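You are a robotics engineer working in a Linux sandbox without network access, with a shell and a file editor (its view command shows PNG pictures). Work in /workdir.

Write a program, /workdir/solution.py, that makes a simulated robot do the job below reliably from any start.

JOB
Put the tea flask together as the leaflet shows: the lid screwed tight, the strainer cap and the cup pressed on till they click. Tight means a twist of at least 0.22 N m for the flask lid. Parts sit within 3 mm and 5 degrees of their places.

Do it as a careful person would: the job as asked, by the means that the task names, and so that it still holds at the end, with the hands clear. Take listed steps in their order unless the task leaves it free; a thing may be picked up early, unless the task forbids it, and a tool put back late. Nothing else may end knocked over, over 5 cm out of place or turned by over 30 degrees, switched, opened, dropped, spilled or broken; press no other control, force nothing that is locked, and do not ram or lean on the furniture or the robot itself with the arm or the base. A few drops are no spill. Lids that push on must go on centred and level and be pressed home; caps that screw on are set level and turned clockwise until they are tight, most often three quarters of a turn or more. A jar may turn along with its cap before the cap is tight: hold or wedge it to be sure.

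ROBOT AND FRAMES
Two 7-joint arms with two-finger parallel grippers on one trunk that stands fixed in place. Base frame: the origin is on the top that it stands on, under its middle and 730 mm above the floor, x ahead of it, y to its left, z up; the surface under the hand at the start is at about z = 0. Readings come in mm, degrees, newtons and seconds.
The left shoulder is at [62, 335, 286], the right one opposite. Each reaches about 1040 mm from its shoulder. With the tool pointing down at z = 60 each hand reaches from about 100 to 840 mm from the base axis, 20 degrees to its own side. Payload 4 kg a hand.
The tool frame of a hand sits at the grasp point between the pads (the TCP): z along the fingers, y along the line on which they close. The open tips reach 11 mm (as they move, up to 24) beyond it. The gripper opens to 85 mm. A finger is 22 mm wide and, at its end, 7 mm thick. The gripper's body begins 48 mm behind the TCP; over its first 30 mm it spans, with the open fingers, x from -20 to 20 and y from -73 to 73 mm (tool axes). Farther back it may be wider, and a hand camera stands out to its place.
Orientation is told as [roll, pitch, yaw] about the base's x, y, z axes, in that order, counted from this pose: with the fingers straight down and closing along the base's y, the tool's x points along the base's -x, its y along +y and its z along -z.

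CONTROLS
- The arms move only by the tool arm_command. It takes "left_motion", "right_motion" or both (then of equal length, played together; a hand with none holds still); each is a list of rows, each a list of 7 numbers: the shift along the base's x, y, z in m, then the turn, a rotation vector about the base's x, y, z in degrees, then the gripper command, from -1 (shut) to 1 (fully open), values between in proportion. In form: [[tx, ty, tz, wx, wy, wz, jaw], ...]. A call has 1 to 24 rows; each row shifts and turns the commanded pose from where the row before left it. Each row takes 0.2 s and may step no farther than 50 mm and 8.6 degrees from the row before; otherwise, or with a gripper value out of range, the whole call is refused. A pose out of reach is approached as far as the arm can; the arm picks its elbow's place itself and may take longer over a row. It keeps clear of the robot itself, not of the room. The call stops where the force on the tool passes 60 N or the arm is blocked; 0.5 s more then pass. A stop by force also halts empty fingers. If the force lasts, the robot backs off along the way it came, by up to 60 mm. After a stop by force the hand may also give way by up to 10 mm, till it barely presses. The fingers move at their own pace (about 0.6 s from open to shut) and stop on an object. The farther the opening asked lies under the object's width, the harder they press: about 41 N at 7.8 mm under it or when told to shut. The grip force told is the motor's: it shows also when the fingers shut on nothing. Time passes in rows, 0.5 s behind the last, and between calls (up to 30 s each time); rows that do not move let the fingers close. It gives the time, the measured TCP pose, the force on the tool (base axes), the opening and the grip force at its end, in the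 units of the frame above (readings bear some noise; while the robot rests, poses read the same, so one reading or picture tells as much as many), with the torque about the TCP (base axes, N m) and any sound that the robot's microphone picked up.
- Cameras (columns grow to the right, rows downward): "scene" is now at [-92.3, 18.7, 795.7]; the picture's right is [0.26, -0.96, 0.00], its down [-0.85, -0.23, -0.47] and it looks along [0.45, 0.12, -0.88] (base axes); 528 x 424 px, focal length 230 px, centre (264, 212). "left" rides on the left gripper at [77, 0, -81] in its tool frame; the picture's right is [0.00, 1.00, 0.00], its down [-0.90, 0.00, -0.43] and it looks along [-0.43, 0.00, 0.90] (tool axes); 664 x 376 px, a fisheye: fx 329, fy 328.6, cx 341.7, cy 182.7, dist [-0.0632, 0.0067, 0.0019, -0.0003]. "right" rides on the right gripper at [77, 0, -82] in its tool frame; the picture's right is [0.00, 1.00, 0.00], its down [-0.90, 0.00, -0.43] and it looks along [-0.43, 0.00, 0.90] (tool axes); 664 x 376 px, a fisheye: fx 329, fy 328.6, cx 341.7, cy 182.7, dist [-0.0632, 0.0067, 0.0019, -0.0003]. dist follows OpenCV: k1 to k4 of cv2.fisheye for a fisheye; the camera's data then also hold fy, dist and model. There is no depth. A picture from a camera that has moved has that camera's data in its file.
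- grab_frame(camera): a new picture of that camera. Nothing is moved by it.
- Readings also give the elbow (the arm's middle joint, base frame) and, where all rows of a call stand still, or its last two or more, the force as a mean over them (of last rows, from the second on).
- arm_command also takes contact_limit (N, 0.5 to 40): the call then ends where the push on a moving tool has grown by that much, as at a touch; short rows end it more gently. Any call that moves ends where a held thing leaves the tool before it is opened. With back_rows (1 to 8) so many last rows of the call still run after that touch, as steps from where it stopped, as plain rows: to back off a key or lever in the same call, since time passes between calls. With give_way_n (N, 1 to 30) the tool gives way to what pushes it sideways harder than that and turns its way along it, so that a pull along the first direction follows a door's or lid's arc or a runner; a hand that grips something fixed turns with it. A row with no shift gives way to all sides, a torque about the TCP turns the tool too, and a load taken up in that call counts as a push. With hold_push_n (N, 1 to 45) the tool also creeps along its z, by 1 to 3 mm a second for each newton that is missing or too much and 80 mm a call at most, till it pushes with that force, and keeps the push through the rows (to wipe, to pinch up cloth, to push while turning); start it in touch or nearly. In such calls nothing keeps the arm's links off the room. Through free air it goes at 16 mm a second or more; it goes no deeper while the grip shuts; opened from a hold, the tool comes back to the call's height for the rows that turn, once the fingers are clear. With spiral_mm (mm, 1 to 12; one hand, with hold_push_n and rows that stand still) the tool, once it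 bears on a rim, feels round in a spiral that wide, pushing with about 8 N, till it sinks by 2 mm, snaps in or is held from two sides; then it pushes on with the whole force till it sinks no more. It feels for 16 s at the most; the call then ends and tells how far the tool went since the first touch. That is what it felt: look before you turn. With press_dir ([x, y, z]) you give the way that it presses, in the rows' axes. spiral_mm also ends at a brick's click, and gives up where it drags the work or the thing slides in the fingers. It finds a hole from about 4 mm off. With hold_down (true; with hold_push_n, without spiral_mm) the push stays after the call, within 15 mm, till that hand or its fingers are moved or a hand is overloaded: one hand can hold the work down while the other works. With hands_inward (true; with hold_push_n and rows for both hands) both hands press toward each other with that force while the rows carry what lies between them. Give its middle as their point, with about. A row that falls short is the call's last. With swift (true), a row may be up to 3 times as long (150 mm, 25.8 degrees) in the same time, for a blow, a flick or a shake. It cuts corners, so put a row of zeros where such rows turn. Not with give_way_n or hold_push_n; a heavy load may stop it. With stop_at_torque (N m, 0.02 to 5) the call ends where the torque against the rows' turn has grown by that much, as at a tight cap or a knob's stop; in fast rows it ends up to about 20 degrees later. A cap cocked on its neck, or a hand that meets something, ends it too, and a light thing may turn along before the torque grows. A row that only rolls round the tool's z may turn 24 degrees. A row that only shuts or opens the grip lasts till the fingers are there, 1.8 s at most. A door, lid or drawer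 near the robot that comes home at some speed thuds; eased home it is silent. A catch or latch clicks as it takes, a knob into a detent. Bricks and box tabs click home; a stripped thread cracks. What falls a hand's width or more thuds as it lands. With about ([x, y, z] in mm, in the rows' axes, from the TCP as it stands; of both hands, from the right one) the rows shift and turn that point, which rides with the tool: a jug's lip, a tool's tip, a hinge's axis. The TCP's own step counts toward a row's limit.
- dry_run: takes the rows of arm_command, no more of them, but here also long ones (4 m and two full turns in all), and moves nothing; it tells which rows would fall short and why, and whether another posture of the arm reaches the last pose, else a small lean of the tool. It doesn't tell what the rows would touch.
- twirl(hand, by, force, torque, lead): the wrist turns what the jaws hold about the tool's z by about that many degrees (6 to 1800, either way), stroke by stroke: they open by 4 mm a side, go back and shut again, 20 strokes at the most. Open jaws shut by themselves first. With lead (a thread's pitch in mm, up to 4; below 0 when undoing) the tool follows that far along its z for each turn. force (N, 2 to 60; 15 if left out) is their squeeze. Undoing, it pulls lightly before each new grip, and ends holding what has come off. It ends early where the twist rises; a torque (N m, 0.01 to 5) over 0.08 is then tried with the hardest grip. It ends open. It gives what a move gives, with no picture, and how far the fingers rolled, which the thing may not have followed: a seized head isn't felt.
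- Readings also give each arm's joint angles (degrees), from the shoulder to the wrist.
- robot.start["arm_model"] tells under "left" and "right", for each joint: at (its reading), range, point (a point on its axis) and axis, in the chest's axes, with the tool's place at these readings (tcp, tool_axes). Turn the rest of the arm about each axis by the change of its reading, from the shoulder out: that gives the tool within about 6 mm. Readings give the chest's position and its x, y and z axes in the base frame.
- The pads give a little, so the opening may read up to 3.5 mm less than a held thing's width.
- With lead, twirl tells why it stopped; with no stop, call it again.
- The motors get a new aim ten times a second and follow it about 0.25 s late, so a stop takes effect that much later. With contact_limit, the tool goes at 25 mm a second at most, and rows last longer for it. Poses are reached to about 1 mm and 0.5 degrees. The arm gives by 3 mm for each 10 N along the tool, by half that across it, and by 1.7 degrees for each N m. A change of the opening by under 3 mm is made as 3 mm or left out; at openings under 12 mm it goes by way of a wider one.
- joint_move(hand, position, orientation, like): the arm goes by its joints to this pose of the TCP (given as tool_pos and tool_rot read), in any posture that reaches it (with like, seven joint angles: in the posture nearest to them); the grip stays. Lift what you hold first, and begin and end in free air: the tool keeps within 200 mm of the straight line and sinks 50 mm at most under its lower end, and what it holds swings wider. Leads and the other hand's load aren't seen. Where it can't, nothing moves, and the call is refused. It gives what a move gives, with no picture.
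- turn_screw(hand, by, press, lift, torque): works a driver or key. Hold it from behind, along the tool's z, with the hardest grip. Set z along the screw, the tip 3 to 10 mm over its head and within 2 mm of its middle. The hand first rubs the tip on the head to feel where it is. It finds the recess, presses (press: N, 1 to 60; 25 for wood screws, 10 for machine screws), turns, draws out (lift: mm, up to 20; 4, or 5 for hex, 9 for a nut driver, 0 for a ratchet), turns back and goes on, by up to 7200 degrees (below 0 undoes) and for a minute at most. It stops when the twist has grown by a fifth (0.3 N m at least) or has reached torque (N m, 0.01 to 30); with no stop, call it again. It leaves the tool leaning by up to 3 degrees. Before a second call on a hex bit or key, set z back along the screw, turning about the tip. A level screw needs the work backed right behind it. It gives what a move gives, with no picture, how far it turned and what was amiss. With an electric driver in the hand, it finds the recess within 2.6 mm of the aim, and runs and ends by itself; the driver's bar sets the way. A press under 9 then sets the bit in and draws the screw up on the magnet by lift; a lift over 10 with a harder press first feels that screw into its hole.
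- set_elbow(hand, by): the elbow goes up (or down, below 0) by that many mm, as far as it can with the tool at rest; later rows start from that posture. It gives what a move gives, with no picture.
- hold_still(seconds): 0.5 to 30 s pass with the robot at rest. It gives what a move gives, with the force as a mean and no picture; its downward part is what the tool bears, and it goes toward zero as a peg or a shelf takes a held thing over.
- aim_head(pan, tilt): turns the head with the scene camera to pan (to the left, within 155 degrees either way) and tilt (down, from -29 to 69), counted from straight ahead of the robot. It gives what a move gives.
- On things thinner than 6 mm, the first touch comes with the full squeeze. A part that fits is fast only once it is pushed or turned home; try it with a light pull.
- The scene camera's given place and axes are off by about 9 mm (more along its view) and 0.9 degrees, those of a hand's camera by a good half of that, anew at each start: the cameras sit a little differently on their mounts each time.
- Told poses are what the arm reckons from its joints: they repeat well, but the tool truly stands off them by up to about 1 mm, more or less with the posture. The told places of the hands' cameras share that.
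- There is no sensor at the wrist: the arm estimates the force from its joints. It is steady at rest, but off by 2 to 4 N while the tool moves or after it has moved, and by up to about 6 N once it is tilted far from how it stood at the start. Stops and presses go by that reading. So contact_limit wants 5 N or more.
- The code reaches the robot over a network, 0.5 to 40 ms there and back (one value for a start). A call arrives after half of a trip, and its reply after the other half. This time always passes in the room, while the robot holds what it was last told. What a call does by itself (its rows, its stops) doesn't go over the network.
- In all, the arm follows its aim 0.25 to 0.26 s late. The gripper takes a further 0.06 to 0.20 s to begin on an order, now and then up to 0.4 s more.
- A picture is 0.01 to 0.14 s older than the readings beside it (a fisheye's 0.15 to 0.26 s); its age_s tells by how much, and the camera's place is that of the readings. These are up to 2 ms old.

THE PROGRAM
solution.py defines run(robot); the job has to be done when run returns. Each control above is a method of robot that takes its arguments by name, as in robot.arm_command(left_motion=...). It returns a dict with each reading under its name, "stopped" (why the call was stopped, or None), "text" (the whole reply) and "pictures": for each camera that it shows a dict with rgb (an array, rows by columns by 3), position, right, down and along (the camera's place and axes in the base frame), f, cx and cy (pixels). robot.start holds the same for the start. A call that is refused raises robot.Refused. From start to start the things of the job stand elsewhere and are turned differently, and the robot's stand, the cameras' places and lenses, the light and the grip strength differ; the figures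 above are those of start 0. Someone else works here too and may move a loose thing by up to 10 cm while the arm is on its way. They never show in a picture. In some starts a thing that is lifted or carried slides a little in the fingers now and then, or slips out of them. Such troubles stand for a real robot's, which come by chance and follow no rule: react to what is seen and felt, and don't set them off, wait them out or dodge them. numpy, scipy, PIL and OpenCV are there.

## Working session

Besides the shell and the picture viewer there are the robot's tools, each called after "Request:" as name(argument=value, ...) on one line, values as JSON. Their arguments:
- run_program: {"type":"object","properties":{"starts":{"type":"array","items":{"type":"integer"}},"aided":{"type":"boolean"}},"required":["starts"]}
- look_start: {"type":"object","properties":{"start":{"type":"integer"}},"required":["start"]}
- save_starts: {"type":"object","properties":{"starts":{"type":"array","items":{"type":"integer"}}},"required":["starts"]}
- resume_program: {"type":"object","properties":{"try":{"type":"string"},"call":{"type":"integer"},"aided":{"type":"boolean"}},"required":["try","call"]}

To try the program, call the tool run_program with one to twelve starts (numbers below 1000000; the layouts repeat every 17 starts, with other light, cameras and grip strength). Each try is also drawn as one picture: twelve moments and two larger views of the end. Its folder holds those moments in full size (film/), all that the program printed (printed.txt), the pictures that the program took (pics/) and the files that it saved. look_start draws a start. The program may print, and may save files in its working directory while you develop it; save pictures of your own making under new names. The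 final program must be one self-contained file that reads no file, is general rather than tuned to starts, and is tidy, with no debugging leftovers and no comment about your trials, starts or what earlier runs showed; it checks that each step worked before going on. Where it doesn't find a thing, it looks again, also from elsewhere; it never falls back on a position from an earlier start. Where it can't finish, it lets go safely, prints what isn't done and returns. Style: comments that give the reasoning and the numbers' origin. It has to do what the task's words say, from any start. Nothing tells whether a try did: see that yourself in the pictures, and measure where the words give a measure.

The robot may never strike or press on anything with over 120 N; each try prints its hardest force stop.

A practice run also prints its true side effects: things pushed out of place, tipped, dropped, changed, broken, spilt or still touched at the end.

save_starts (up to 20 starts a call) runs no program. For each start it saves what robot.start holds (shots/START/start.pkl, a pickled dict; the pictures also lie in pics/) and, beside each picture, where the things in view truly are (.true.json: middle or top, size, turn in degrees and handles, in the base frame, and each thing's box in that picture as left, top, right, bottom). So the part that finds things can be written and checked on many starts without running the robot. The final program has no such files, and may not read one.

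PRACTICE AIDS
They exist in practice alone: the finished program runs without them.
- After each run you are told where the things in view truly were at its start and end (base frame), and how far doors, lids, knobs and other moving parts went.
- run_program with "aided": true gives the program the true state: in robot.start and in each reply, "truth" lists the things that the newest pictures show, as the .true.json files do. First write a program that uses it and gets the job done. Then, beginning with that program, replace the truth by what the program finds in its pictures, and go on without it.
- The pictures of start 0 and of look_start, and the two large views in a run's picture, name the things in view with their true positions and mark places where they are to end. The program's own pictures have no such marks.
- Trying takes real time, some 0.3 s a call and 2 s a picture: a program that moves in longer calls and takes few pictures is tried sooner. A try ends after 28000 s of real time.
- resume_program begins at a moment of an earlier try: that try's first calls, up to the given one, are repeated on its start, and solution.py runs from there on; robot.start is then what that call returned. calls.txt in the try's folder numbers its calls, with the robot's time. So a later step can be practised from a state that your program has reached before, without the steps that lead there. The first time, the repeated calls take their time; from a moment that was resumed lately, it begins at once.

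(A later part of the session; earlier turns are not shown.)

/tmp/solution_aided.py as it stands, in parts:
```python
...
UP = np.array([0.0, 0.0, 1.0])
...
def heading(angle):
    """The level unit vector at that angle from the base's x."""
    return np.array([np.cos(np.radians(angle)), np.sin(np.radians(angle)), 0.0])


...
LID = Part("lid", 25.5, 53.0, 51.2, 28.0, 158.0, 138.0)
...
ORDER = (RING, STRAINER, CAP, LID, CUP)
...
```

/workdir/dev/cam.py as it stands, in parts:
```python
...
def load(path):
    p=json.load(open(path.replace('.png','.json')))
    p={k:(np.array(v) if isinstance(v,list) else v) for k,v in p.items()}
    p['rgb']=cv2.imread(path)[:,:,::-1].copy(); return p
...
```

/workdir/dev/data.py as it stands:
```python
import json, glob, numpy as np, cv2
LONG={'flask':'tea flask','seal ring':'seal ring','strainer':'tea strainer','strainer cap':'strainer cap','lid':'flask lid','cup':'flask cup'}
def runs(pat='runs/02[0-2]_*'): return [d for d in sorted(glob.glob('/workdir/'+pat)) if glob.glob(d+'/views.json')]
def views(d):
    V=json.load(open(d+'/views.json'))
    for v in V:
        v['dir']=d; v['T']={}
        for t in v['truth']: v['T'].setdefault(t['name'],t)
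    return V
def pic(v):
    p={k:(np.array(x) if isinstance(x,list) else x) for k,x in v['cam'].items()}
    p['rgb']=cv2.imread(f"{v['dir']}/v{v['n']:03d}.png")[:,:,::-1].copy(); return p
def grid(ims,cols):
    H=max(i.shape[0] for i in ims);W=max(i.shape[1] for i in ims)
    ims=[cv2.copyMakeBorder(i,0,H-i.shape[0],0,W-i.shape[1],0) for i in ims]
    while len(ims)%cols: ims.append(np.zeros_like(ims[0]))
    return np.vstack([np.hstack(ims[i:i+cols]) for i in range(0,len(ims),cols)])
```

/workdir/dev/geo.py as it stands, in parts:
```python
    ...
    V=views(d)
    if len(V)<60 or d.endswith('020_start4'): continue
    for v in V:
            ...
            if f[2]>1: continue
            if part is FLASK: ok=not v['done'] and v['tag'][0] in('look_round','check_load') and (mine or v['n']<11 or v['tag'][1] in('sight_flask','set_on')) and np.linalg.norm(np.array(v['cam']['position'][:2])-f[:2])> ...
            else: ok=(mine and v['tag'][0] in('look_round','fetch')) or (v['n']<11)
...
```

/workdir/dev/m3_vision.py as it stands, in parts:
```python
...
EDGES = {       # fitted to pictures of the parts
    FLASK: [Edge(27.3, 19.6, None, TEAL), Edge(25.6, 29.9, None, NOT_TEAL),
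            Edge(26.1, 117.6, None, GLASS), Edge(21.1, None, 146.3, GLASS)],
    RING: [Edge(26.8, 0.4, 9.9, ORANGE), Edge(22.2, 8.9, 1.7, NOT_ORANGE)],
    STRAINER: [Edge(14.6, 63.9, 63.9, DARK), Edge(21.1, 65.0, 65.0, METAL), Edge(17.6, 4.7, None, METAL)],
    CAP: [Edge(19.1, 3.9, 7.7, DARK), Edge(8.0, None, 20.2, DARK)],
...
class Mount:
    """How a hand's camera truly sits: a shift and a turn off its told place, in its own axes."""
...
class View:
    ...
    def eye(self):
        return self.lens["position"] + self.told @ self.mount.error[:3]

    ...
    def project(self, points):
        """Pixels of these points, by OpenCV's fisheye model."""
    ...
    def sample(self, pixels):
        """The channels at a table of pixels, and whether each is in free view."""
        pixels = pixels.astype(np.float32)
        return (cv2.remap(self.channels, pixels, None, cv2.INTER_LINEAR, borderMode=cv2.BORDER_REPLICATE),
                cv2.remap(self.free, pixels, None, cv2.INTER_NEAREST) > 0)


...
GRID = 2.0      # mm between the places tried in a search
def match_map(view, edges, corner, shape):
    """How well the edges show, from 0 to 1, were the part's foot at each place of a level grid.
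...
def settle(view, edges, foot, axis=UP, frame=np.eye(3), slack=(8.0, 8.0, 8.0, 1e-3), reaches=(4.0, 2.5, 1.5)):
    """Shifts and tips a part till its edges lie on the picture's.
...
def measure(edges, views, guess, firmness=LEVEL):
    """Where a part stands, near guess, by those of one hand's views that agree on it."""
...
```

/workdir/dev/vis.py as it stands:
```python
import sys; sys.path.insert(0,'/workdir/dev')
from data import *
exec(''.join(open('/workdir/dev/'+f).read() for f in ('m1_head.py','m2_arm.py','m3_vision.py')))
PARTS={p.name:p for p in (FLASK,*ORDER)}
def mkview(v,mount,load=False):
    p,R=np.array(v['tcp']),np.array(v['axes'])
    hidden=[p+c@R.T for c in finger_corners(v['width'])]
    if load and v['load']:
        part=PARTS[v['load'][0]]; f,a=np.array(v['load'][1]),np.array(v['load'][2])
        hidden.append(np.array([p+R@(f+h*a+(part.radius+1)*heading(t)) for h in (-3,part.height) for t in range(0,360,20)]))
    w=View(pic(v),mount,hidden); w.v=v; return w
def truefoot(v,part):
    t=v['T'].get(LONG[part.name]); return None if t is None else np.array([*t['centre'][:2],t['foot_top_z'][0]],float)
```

View /tmp/a.png

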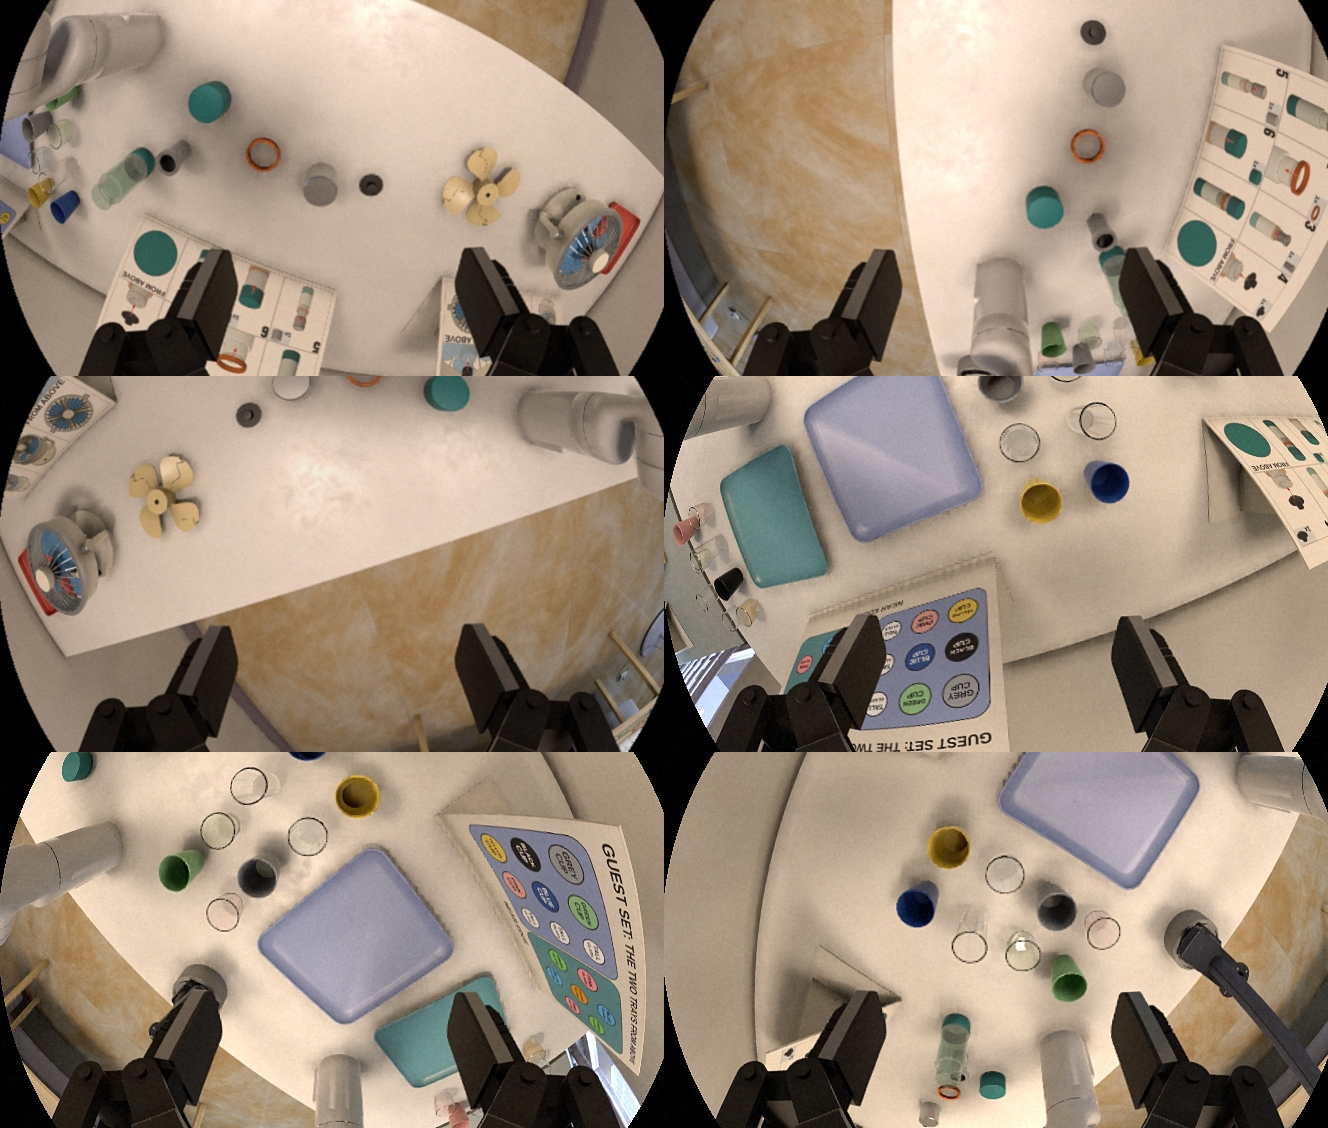

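```bash
cd /workdir && ls shots | head -40 | tr '\n' ' '; python3 - <<'E'
import json,glob,numpy as np
for s in range(17):
    T={}
    for f in glob.glob(f'/workdir/shots/{s}/**/*.true.json',recursive=True):
        j=json.load(open(f)); j=j if isinstance(j,list) else j.get('things',j)
        for t in j: T[(t['name'],tuple(t['centre']))]=t
    T=list(T.values())
    L=[t for t in T if 'leaflet' in t['name']]
    out=[]
    for n in ('tea flask','seal ring','tea strainer','strainer cap','flask lid','flask cup'):
        p=[t for t in T if t['name']==n]
        if not p: out.append('  -'); continue
        c=np.array(p[0]['centre'][:2]); best=999
        for l in L:
            a=np.radians(l['yaw']); d=c-l['centre'][:2]; q=np.abs([d@[np.cos(a),np.sin(a)],d@[-np.sin(a),np.cos(a)]])-np.array(l['size'][:2])/2
            best=min(best,np.linalg.norm(np.maximum(q,0)))
        out.append('%3d'%best)
    print(s,out,[(l['name'][:9],l['size']) for l in L])
E
```

```text
0 1 10 11 12 13 14 15 16 2 3 4 5 6 7 8 9 0 ['186', '205', '314', '159', ' 94', '232'] [('flask lea', [420.0, 193.0, 265.0]), ('guest set', [420.0, 115.0, 320.0])]
1 ['264', '168', '313', ' 62', '136', '138'] [('flask lea', [420.0, 193.0, 265.0])]
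2 ['196', '264', ' 76', '189', '144', '258'] [('flask lea', [420.0, 193.0, 265.0])]
3 ['206', '130', '182', '331', '262', ' 98'] [('flask lea', [420.0, 193.0, 265.0])]
4 ['177', '161', '264', ' 64', '175', '136'] [('flask lea', [420.0, 193.0, 265.0])]
5 ['185', '286', ' 81', '286', '165', '310'] [('flask lea', [420.0, 193.0, 265.0])]
6 ['326', '350', '227', '107', '226', '151'] [('flask lea', [420.0, 193.0, 265.0])]
7 ['301', '168', '171', ' 98', '317', '117'] [('flask lea', [420.0, 193.0, 265.0])]
8 ['228', '201', '110', '100', '184', '200'] [('flask lea', [420.0, 193.0, 265.0])]
9 ['548', '705', '677', '708', '422', '616'] [('guest set', [420.0, 115.0, 320.0])]
10 ['461', '692', '553', '857', '778', '639'] [('guest set', [420.0, 115.0, 320.0])]
11 [' 71', ' 79', '177', ' 99', '290', '182'] [('flask lea', [420.0, 193.0, 265.0])]
12 ['337', '349', '349', '128', '281', '187'] [('flask lea', [420.0, 193.0, 265.0])]
13 ['243', '163', '195', '142', ' 95', '312'] [('flask lea', [420.0, 193.0, 265.0]), ('ventilato', [420.0, 193.0, 265.0])]
14 ['192', '194', '232', '404', '325', '123'] [('flask lea', [420.0, 193.0, 265.0])]
15 ['173', '229', '149', '294', '154', '332'] [('flask lea', [420.0, 193.0, 265.0])]
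16 ['671', '828', '595', '695', '432', '574'] [('guest set', [420.0, 115.0, 320.0])]
```

```bash
cd /workdir && cat > /tmp/f.py <<'E'
exec(open('/workdir/dev/vis.py').read())
import pickle; M=pickle.load(open('/workdir/dev/mounts.pkl','rb'))
def feats(view,foot):
    ang=np.arange(0,360,12.); rad=np.arange(0,34.,1.0)
    pts=foot+53*UP+rad[None,:,None]*np.array([heading(a) for a in ang])[:,None]
    val,free=view.sample(view.project(pts)); L=val[...,0]
    to=view.eye-foot; far=np.array([heading(a)@to<25 for a in ang])
    if free.mean()<0.9: return None
    inner=L[:,17:20].mean(1); outer=L[:,30:33].mean(1); rim=L[:,21:29].min(1)
    line=np.median((np.minimum(inner,outer)-rim)[far]); step=np.median((inner-outer)[far]); even=np.std(L[:,6:20])
    return line,step,even,np.median(val[:,:19,1])-np.median(val[far,30:33,1]),np.median(val[:,:19,2])-np.median(val[far,30:33,2])
res={}
for d in runs():
  V=views(d)
  if len(V)<60: continue
  ms={s:Mount() for s in('left','right')}
  for v in V:
    if v['load'] or 'lid' in v['done'] or v['tcp'][2]<150: continue
    w=mkview(v,ms[v['side']])
    for t in v['truth']:
        if t['name'] in('flask lid','guest cup','dimpled guest glass','tall guest glass') and np.hypot(*(w.eye[:2]-t['centre'][:2]))<330:
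            g=np.array([*t['centre'][:2],0.]); s=measure(EDGES[LID],[w],g)
            if s.views:
                fit=None
                reach=12; corner=g-GRID*np.array([reach,reach,0]); match,seen=match_map(w,EDGES[LID],corner,(25,25))
                fit=settle(w,EDGES[LID],corner+GRID*np.array([*np.unravel_index(match.argmax(),match.shape),0]))
                f=feats(w,fit.foot)
                if f: res.setdefault(t['name'],[]).append((*f,fit.share))
np.set_printoptions(precision=3,suppress=True,linewidth=150)
for k,r in res.items():
    r=np.array(r); print(k,len(r)); print(np.percentile(r,[0,2,10,50,90,98,100],axis=0).T)
pickle.dump(res,open('/tmp/f.pkl','wb'))
E
python3 /tmp/f.py
```

```text
flask lid 153
[[-0.06  -0.028 -0.012  0.013  0.09   0.134  0.143]
 [-0.626 -0.46  -0.415 -0.154  0.291  0.415  0.49 ]
 [ 0.001  0.001  0.002  0.035  0.078  0.11   0.252]
 [-0.111 -0.106 -0.089 -0.005  0.003  0.021  0.093]
 [-0.11  -0.011 -0.003  0.022  0.101  0.124  0.137]
 [ 0.276  0.403  0.651  0.819  0.932  0.962  0.978]]
guest cup 107
[[-0.234 -0.141 -0.122 -0.072 -0.035 -0.014  0.003]
 [-1.321 -1.174 -0.971 -0.561 -0.218 -0.157 -0.135]
 [ 0.067  0.071  0.107  0.171  0.233  0.271  0.303]
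 [-0.411 -0.315 -0.276 -0.074  0.075  0.116  0.129]
 [-0.616 -0.491 -0.33  -0.056  0.354  0.524  0.584]
 [ 0.295  0.311  0.416  0.512  0.7    0.849  0.956]]
tall guest glass 38
[[-0.039 -0.029 -0.018  0.047  0.412  0.56   0.745]
 [-0.154 -0.121 -0.041  0.004  0.075  0.128  0.167]
 [ 0.01   0.01   0.032  0.047  0.073  0.079  0.088]
 [-0.011 -0.006 -0.002  0.001  0.005  0.007  0.007]
 [-0.017 -0.011 -0.005 -0.002  0.003  0.006  0.007]
 [ 0.247  0.254  0.26   0.338  0.761  0.783  0.787]]
dimpled guest glass 92
[[-0.096 -0.052 -0.008  0.207  0.326  0.401  0.5  ]
 [-0.285 -0.226 -0.136 -0.026  0.057  0.151  0.255]
 [ 0.024  0.025  0.033  0.078  0.218  0.284  0.334]
 [-0.023 -0.023 -0.021 -0.015  0.029  0.056  0.088]
 [-0.191 -0.159 -0.11  -0.039  0.012  0.015  0.017]
 [ 0.364  0.444  0.526  0.648  0.756  0.821  0.978]]
```

```bash
cd /workdir && cat > /tmp/g.py <<'E'
exec(open('/workdir/dev/vis.py').read())
rows={}
for d in runs():
  V=views(d)
  if len(V)<60: continue
  ms={s:Mount() for s in('left','right')}
  for v in V[2:11]:
    w=None
    for t in v['truth']:
        if t['name'] in('flask lid','dimpled guest glass') and np.hypot(*(np.array(v['cam']['position'][:2])-t['centre'][:2]))<280:
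            w=w or mkview(v,ms[v['side']]); im=pic(v)['rgb'][:,:,::-1]
            u=w.project(np.array([*t['centre'][:2],40.])).astype(int)
            if 36<u[0]<628 and 36<u[1]<340 and w.free[u[1],u[0]]:
                rows.setdefault((t['name'],d),[]).append(cv2.resize(im[u[1]-35:u[1]+35,u[0]-35:u[0]+35],None,fx=2,fy=2,interpolation=cv2.INTER_CUBIC))
L=[i for (n,d),r in rows.items() if n=='flask lid' for i in r[:5]]
G=[i for (n,d),r in rows.items() if n!='flask lid' for i in r[:6]]
cv2.imwrite('/tmp/a.png',grid(L[:50]+G[:20],10))
E
python3 /tmp/g.py
```

```text
(no output)
```

View /tmp/a.png

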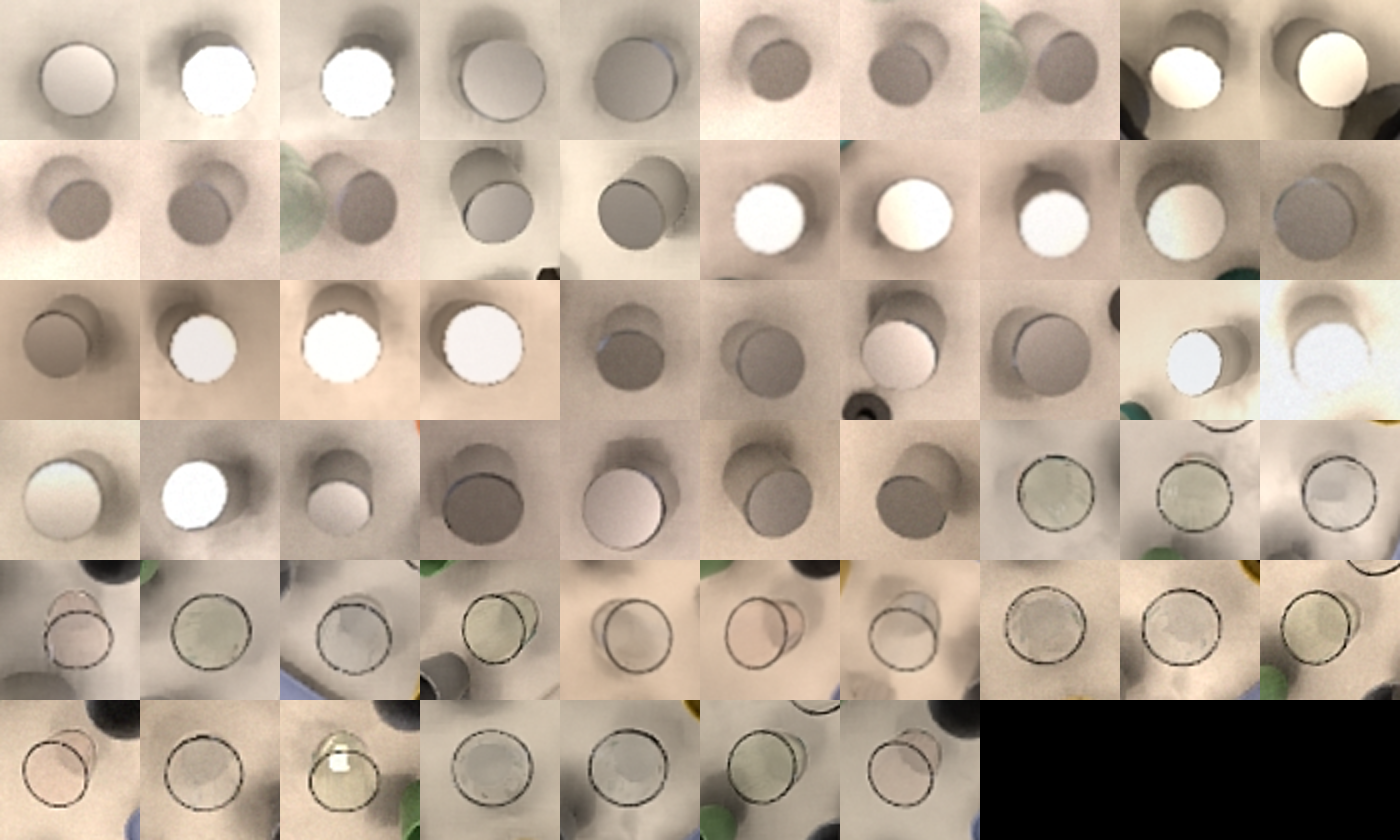

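```bash
cd /workdir && python3 - <<'E'
s=open('/tmp/f.py').read()
s=s.replace("even=np.std(L[:,6:20])","P=(pts-foot)[:,6:20].reshape(-1,3); y=L[:,6:20].ravel(); even=np.std(y-P@np.linalg.lstsq(P,y,rcond=None)[0]); Q=np.column_stack([P,P[:,0]**2-P[:,1]**2,P[:,0]*P[:,1]]); ev2=np.std(y-Q@np.linalg.lstsq(Q,y,rcond=None)[0])")
s=s.replace("return line,step,even,","return line,step,even,ev2,even+0.2*max(line-0.05,0),")
open('/tmp/f.py','w').write(s)
E
python3 /tmp/f.py
```

```text
flask lid 153
[[-0.06  -0.028 -0.012  0.013  0.09   0.134  0.143]
 [-0.626 -0.46  -0.415 -0.154  0.291  0.415  0.49 ]
 [ 0.001  0.001  0.002  0.007  0.019  0.078  0.195]
 [ 0.001  0.001  0.002  0.007  0.013  0.069  0.153]
 [ 0.001  0.001  0.003  0.008  0.023  0.078  0.195]
 [-0.111 -0.106 -0.089 -0.005  0.003  0.021  0.093]
 [-0.11  -0.011 -0.003  0.022  0.101  0.124  0.137]
 [ 0.276  0.403  0.651  0.819  0.932  0.962  0.978]]
guest cup 107
[[-0.234 -0.141 -0.122 -0.072 -0.035 -0.014  0.003]
 [-1.321 -1.174 -0.971 -0.561 -0.218 -0.157 -0.135]
 [ 0.025  0.033  0.038  0.073  0.163  0.182  0.189]
 [ 0.022  0.025  0.032  0.063  0.156  0.17   0.184]
 [ 0.025  0.033  0.038  0.073  0.163  0.182  0.189]
 [-0.411 -0.315 -0.276 -0.074  0.075  0.116  0.129]
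 [-0.616 -0.491 -0.33  -0.056  0.354  0.524  0.584]
 [ 0.295  0.311  0.416  0.512  0.7    0.849  0.956]]
tall guest glass 38
[[-0.039 -0.029 -0.018  0.047  0.412  0.56   0.745]
 [-0.154 -0.121 -0.041  0.004  0.075  0.128  0.167]
 [ 0.009  0.01   0.019  0.029  0.05   0.065  0.07 ]
 [ 0.008  0.009  0.014  0.026  0.049  0.06   0.069]
 [ 0.018  0.018  0.022  0.045  0.098  0.125  0.158]
 [-0.011 -0.006 -0.002  0.001  0.005  0.007  0.007]
 [-0.017 -0.011 -0.005 -0.002  0.003  0.006  0.007]
 [ 0.247  0.254  0.26   0.338  0.761  0.783  0.787]]
dimpled guest glass 92
[[-0.096 -0.052 -0.008  0.207  0.326  0.401  0.5  ]
 [-0.285 -0.226 -0.136 -0.026  0.057  0.151  0.255]
 [ 0.017  0.018  0.024  0.04   0.113  0.14   0.221]
 [ 0.015  0.016  0.017  0.029  0.086  0.139  0.214]
 [ 0.039  0.045  0.054  0.078  0.125  0.165  0.221]
 [-0.023 -0.023 -0.021 -0.015  0.029  0.056  0.088]
 [-0.191 -0.159 -0.11  -0.039  0.012  0.015  0.017]
 [ 0.364  0.444  0.526  0.648  0.756  0.821  0.978]]
```

```bash
cd /workdir && cat > /tmp/c.py <<'E'
exec(open('/workdir/dev/vis.py').read())
import pickle,time; M=pickle.load(open('/workdir/dev/mounts.pkl','rb'))
def clutter(views, centre, thr=0.03, near=8.0, least=3):
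    span=np.arange(-180.,181.,10.)
    cells=np.stack(np.meshgrid(centre[0]+span,centre[1]+span,np.arange(30.,300.,10.),indexing='ij'),-1).reshape(len(span),-1,3)
    seen=np.zeros(cells.shape[:2]); bare=np.zeros(cells.shape[:2],bool)
    for view in views:
        smooth=cv2.GaussianBlur(view.channels,(0,0),1.0)
        slope=np.linalg.norm(np.gradient(smooth,axis=(0,1)),axis=(0,3))
        gap=cv2.distanceTransform((slope<thr).astype(np.uint8),cv2.DIST_L2,3)
        px=view.project(cells).astype(np.float32)
        free=cv2.remap(view.free,px,None,cv2.INTER_NEAREST)>0
        g=cv2.remap(gap,px,None,cv2.INTER_NEAREST)*np.linalg.norm(cells-view.eye,axis=-1)/view.lens['f']
        seen+=free; bare|=free&(g>near)
    return cells[(seen>=least)&~bare]
ims=[]
for d in runs():
  V=views(d)
  if len(V)<60 or d.endswith('020_start4'): continue
  ms={s:Mount() for s in('left','right')}
  for s in ms:
      k=[k for k in M if d in str(k) and s in str(k)]
      if k: ms[s].error=np.array(M[k[0]])
  over=[mkview(v,ms[v['side']]) for v in V[8:11]]
  for part in ORDER:
    vs=[v for v in V if v['tag'][:3]==['look_round','inspect','fetch'] and v['part']==part.name][:3]
    foot=truefoot(vs[0],part); t0=time.time()
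    pts=clutter(over+[mkview(v,ms[v['side']]) for v in vs],foot)
    T={(t['name'],tuple(t['centre'])):t for v in V[:14] for t in v['truth'] if t['name'] not in LONG.values()}
    P={t['name']:t for v in V[:vs[-1]['n']+1] for t in v['truth'] if t['name'] in LONG.values()}
    im=np.full((250,250,3),255,np.uint8); f=lambda p:(int(125+(p[0]-foot[0])*.65),int(125-(p[1]-foot[1])*.65))
    for p in pts[np.argsort(pts[:,2])]:
        c=cv2.applyColorMap(np.uint8([[p[2]/300*255]]),cv2.COLORMAP_JET)[0,0].tolist(); cv2.circle(im,f(p),3,c,-1)
    for t in list(T.values())+list(P.values()):
        if t['size'][0]>100:
            cv2.polylines(im,[np.array([f(np.array(t['centre'])+a*t['size'][0]/2*heading(t['yaw'])+b*t['size'][1]/2*heading(t['yaw']+90)) for a,b in((1,1),(1,-1),(-1,-1),(-1,1))])],True,(0,0,0),1)
        else: cv2.circle(im,f(t['centre']),int(t['size'][0]/2*.65),(0,0,0),1)
    cv2.putText(im,d[-7:]+' '+part.name,(2,12),0,.4,(0,0,0)); cv2.rectangle(im,(0,0),(249,249),(128,128,128)); ims.append(im)
print(time.time()-t0, list(M)[:2])
cv2.imwrite('/tmp/a.png',grid(ims[:30],6))
E
python3 /tmp/c.py
```

```text
Traceback (most recent call last):
  File "/tmp/c.py", line 27, in <module>
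    foot=truefoot(vs[0],part); t0=time.time()
                  ~~^^^
IndexError: list index out of range
```

View /tmp/a.png

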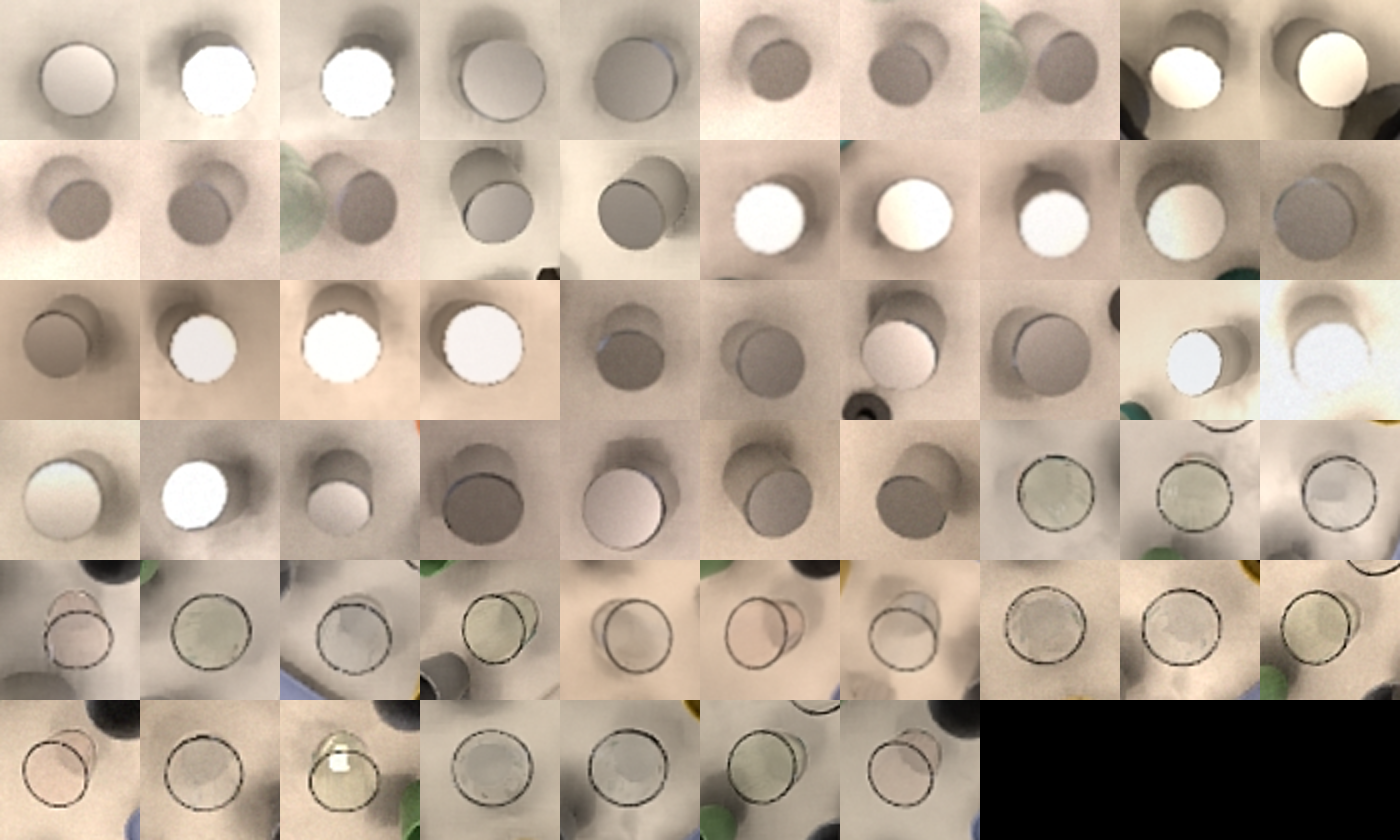

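```bash
cd /workdir && sed -i "s/for d in runs():/for d in runs('runs\/02[12]_*'):/" /tmp/c.py && python3 /tmp/c.py
```

```text
5.093379974365234 [('/workdir/runs/020_start0', 'left'), ('/workdir/runs/020_start0', 'right')]
```

View /tmp/a.png

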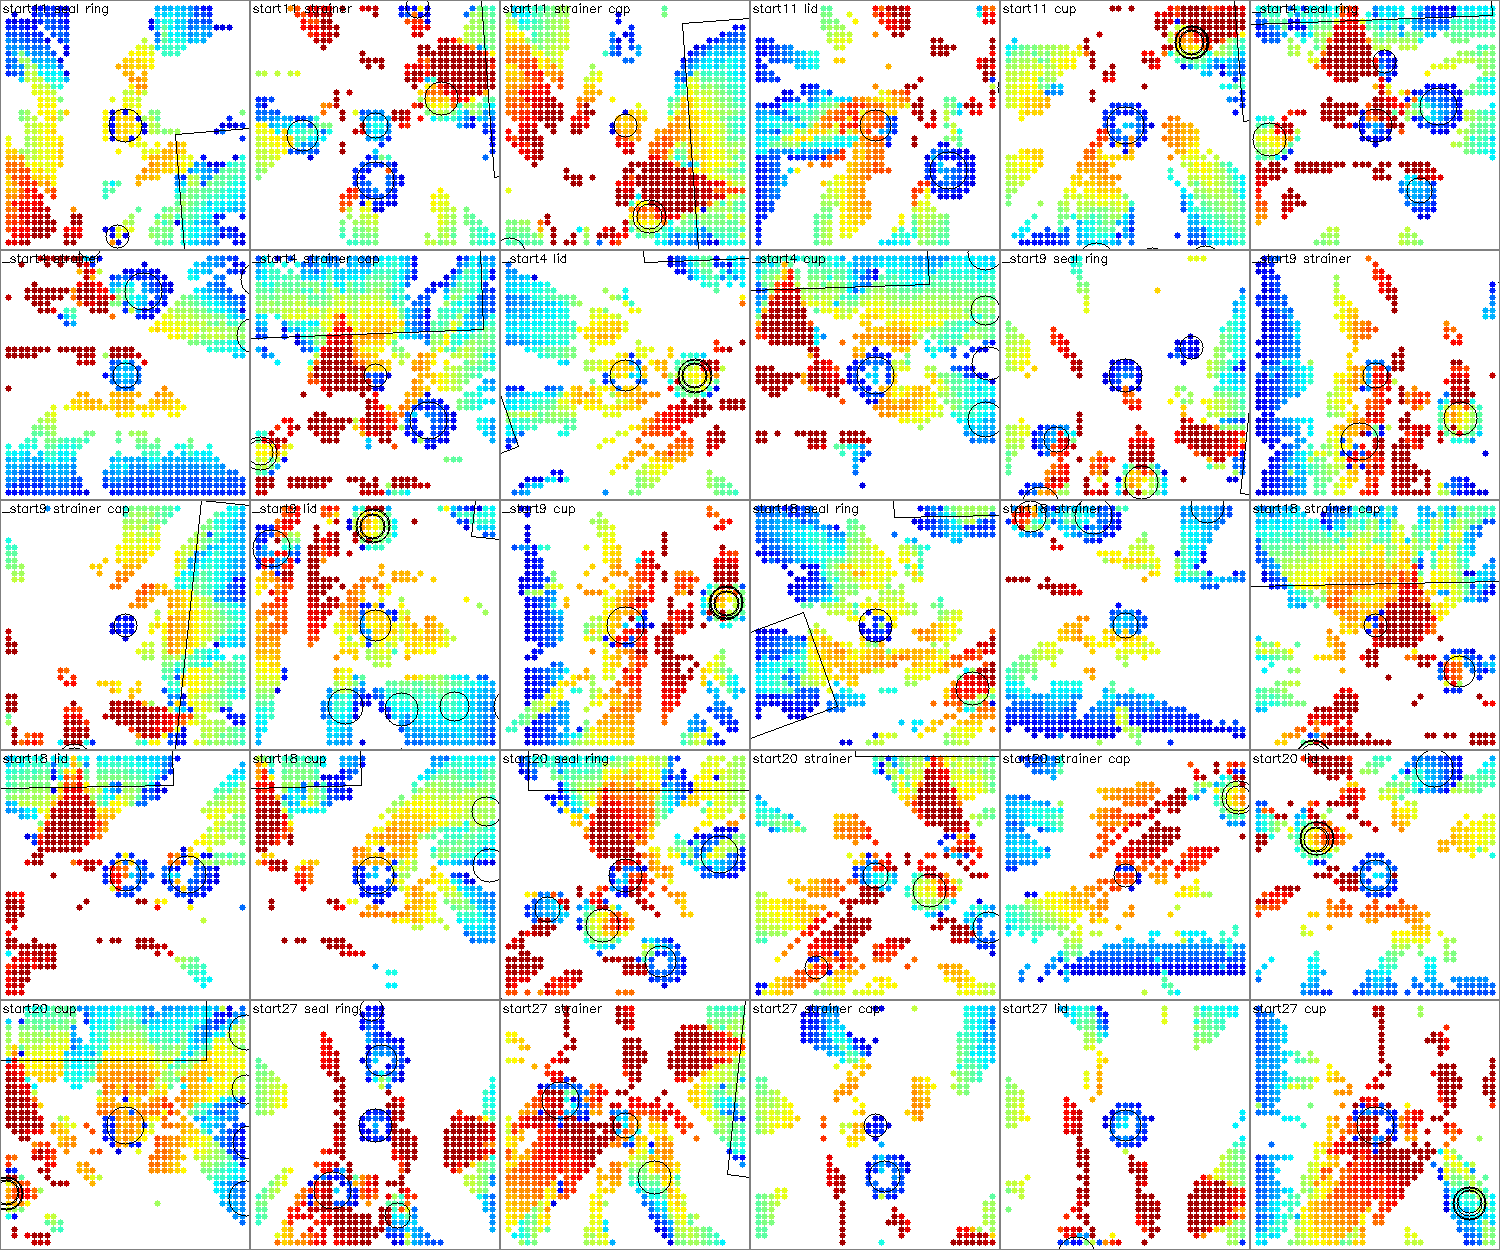

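```bash
cd /workdir && sed -i "s/np.arange(30.,300.,10.),indexing/np.array([30.]),indexing/; s/least=3/least=2/; s/near=8.0/near=10.0/" /tmp/c.py && sed -i "s/ims\[:30\],6/ims[:42],7/" /tmp/c.py && python3 /tmp/c.py && python3 -c "
import cv2; a=cv2.imread('/tmp/a.png'); cv2.imwrite('/tmp/a.png',cv2.resize(a,None,fx=.75,fy=.75,interpolation=cv2.INTER_AREA))"
```

```text
0.301863431930542 [('/workdir/runs/020_start0', 'left'), ('/workdir/runs/020_start0', 'right')]
```

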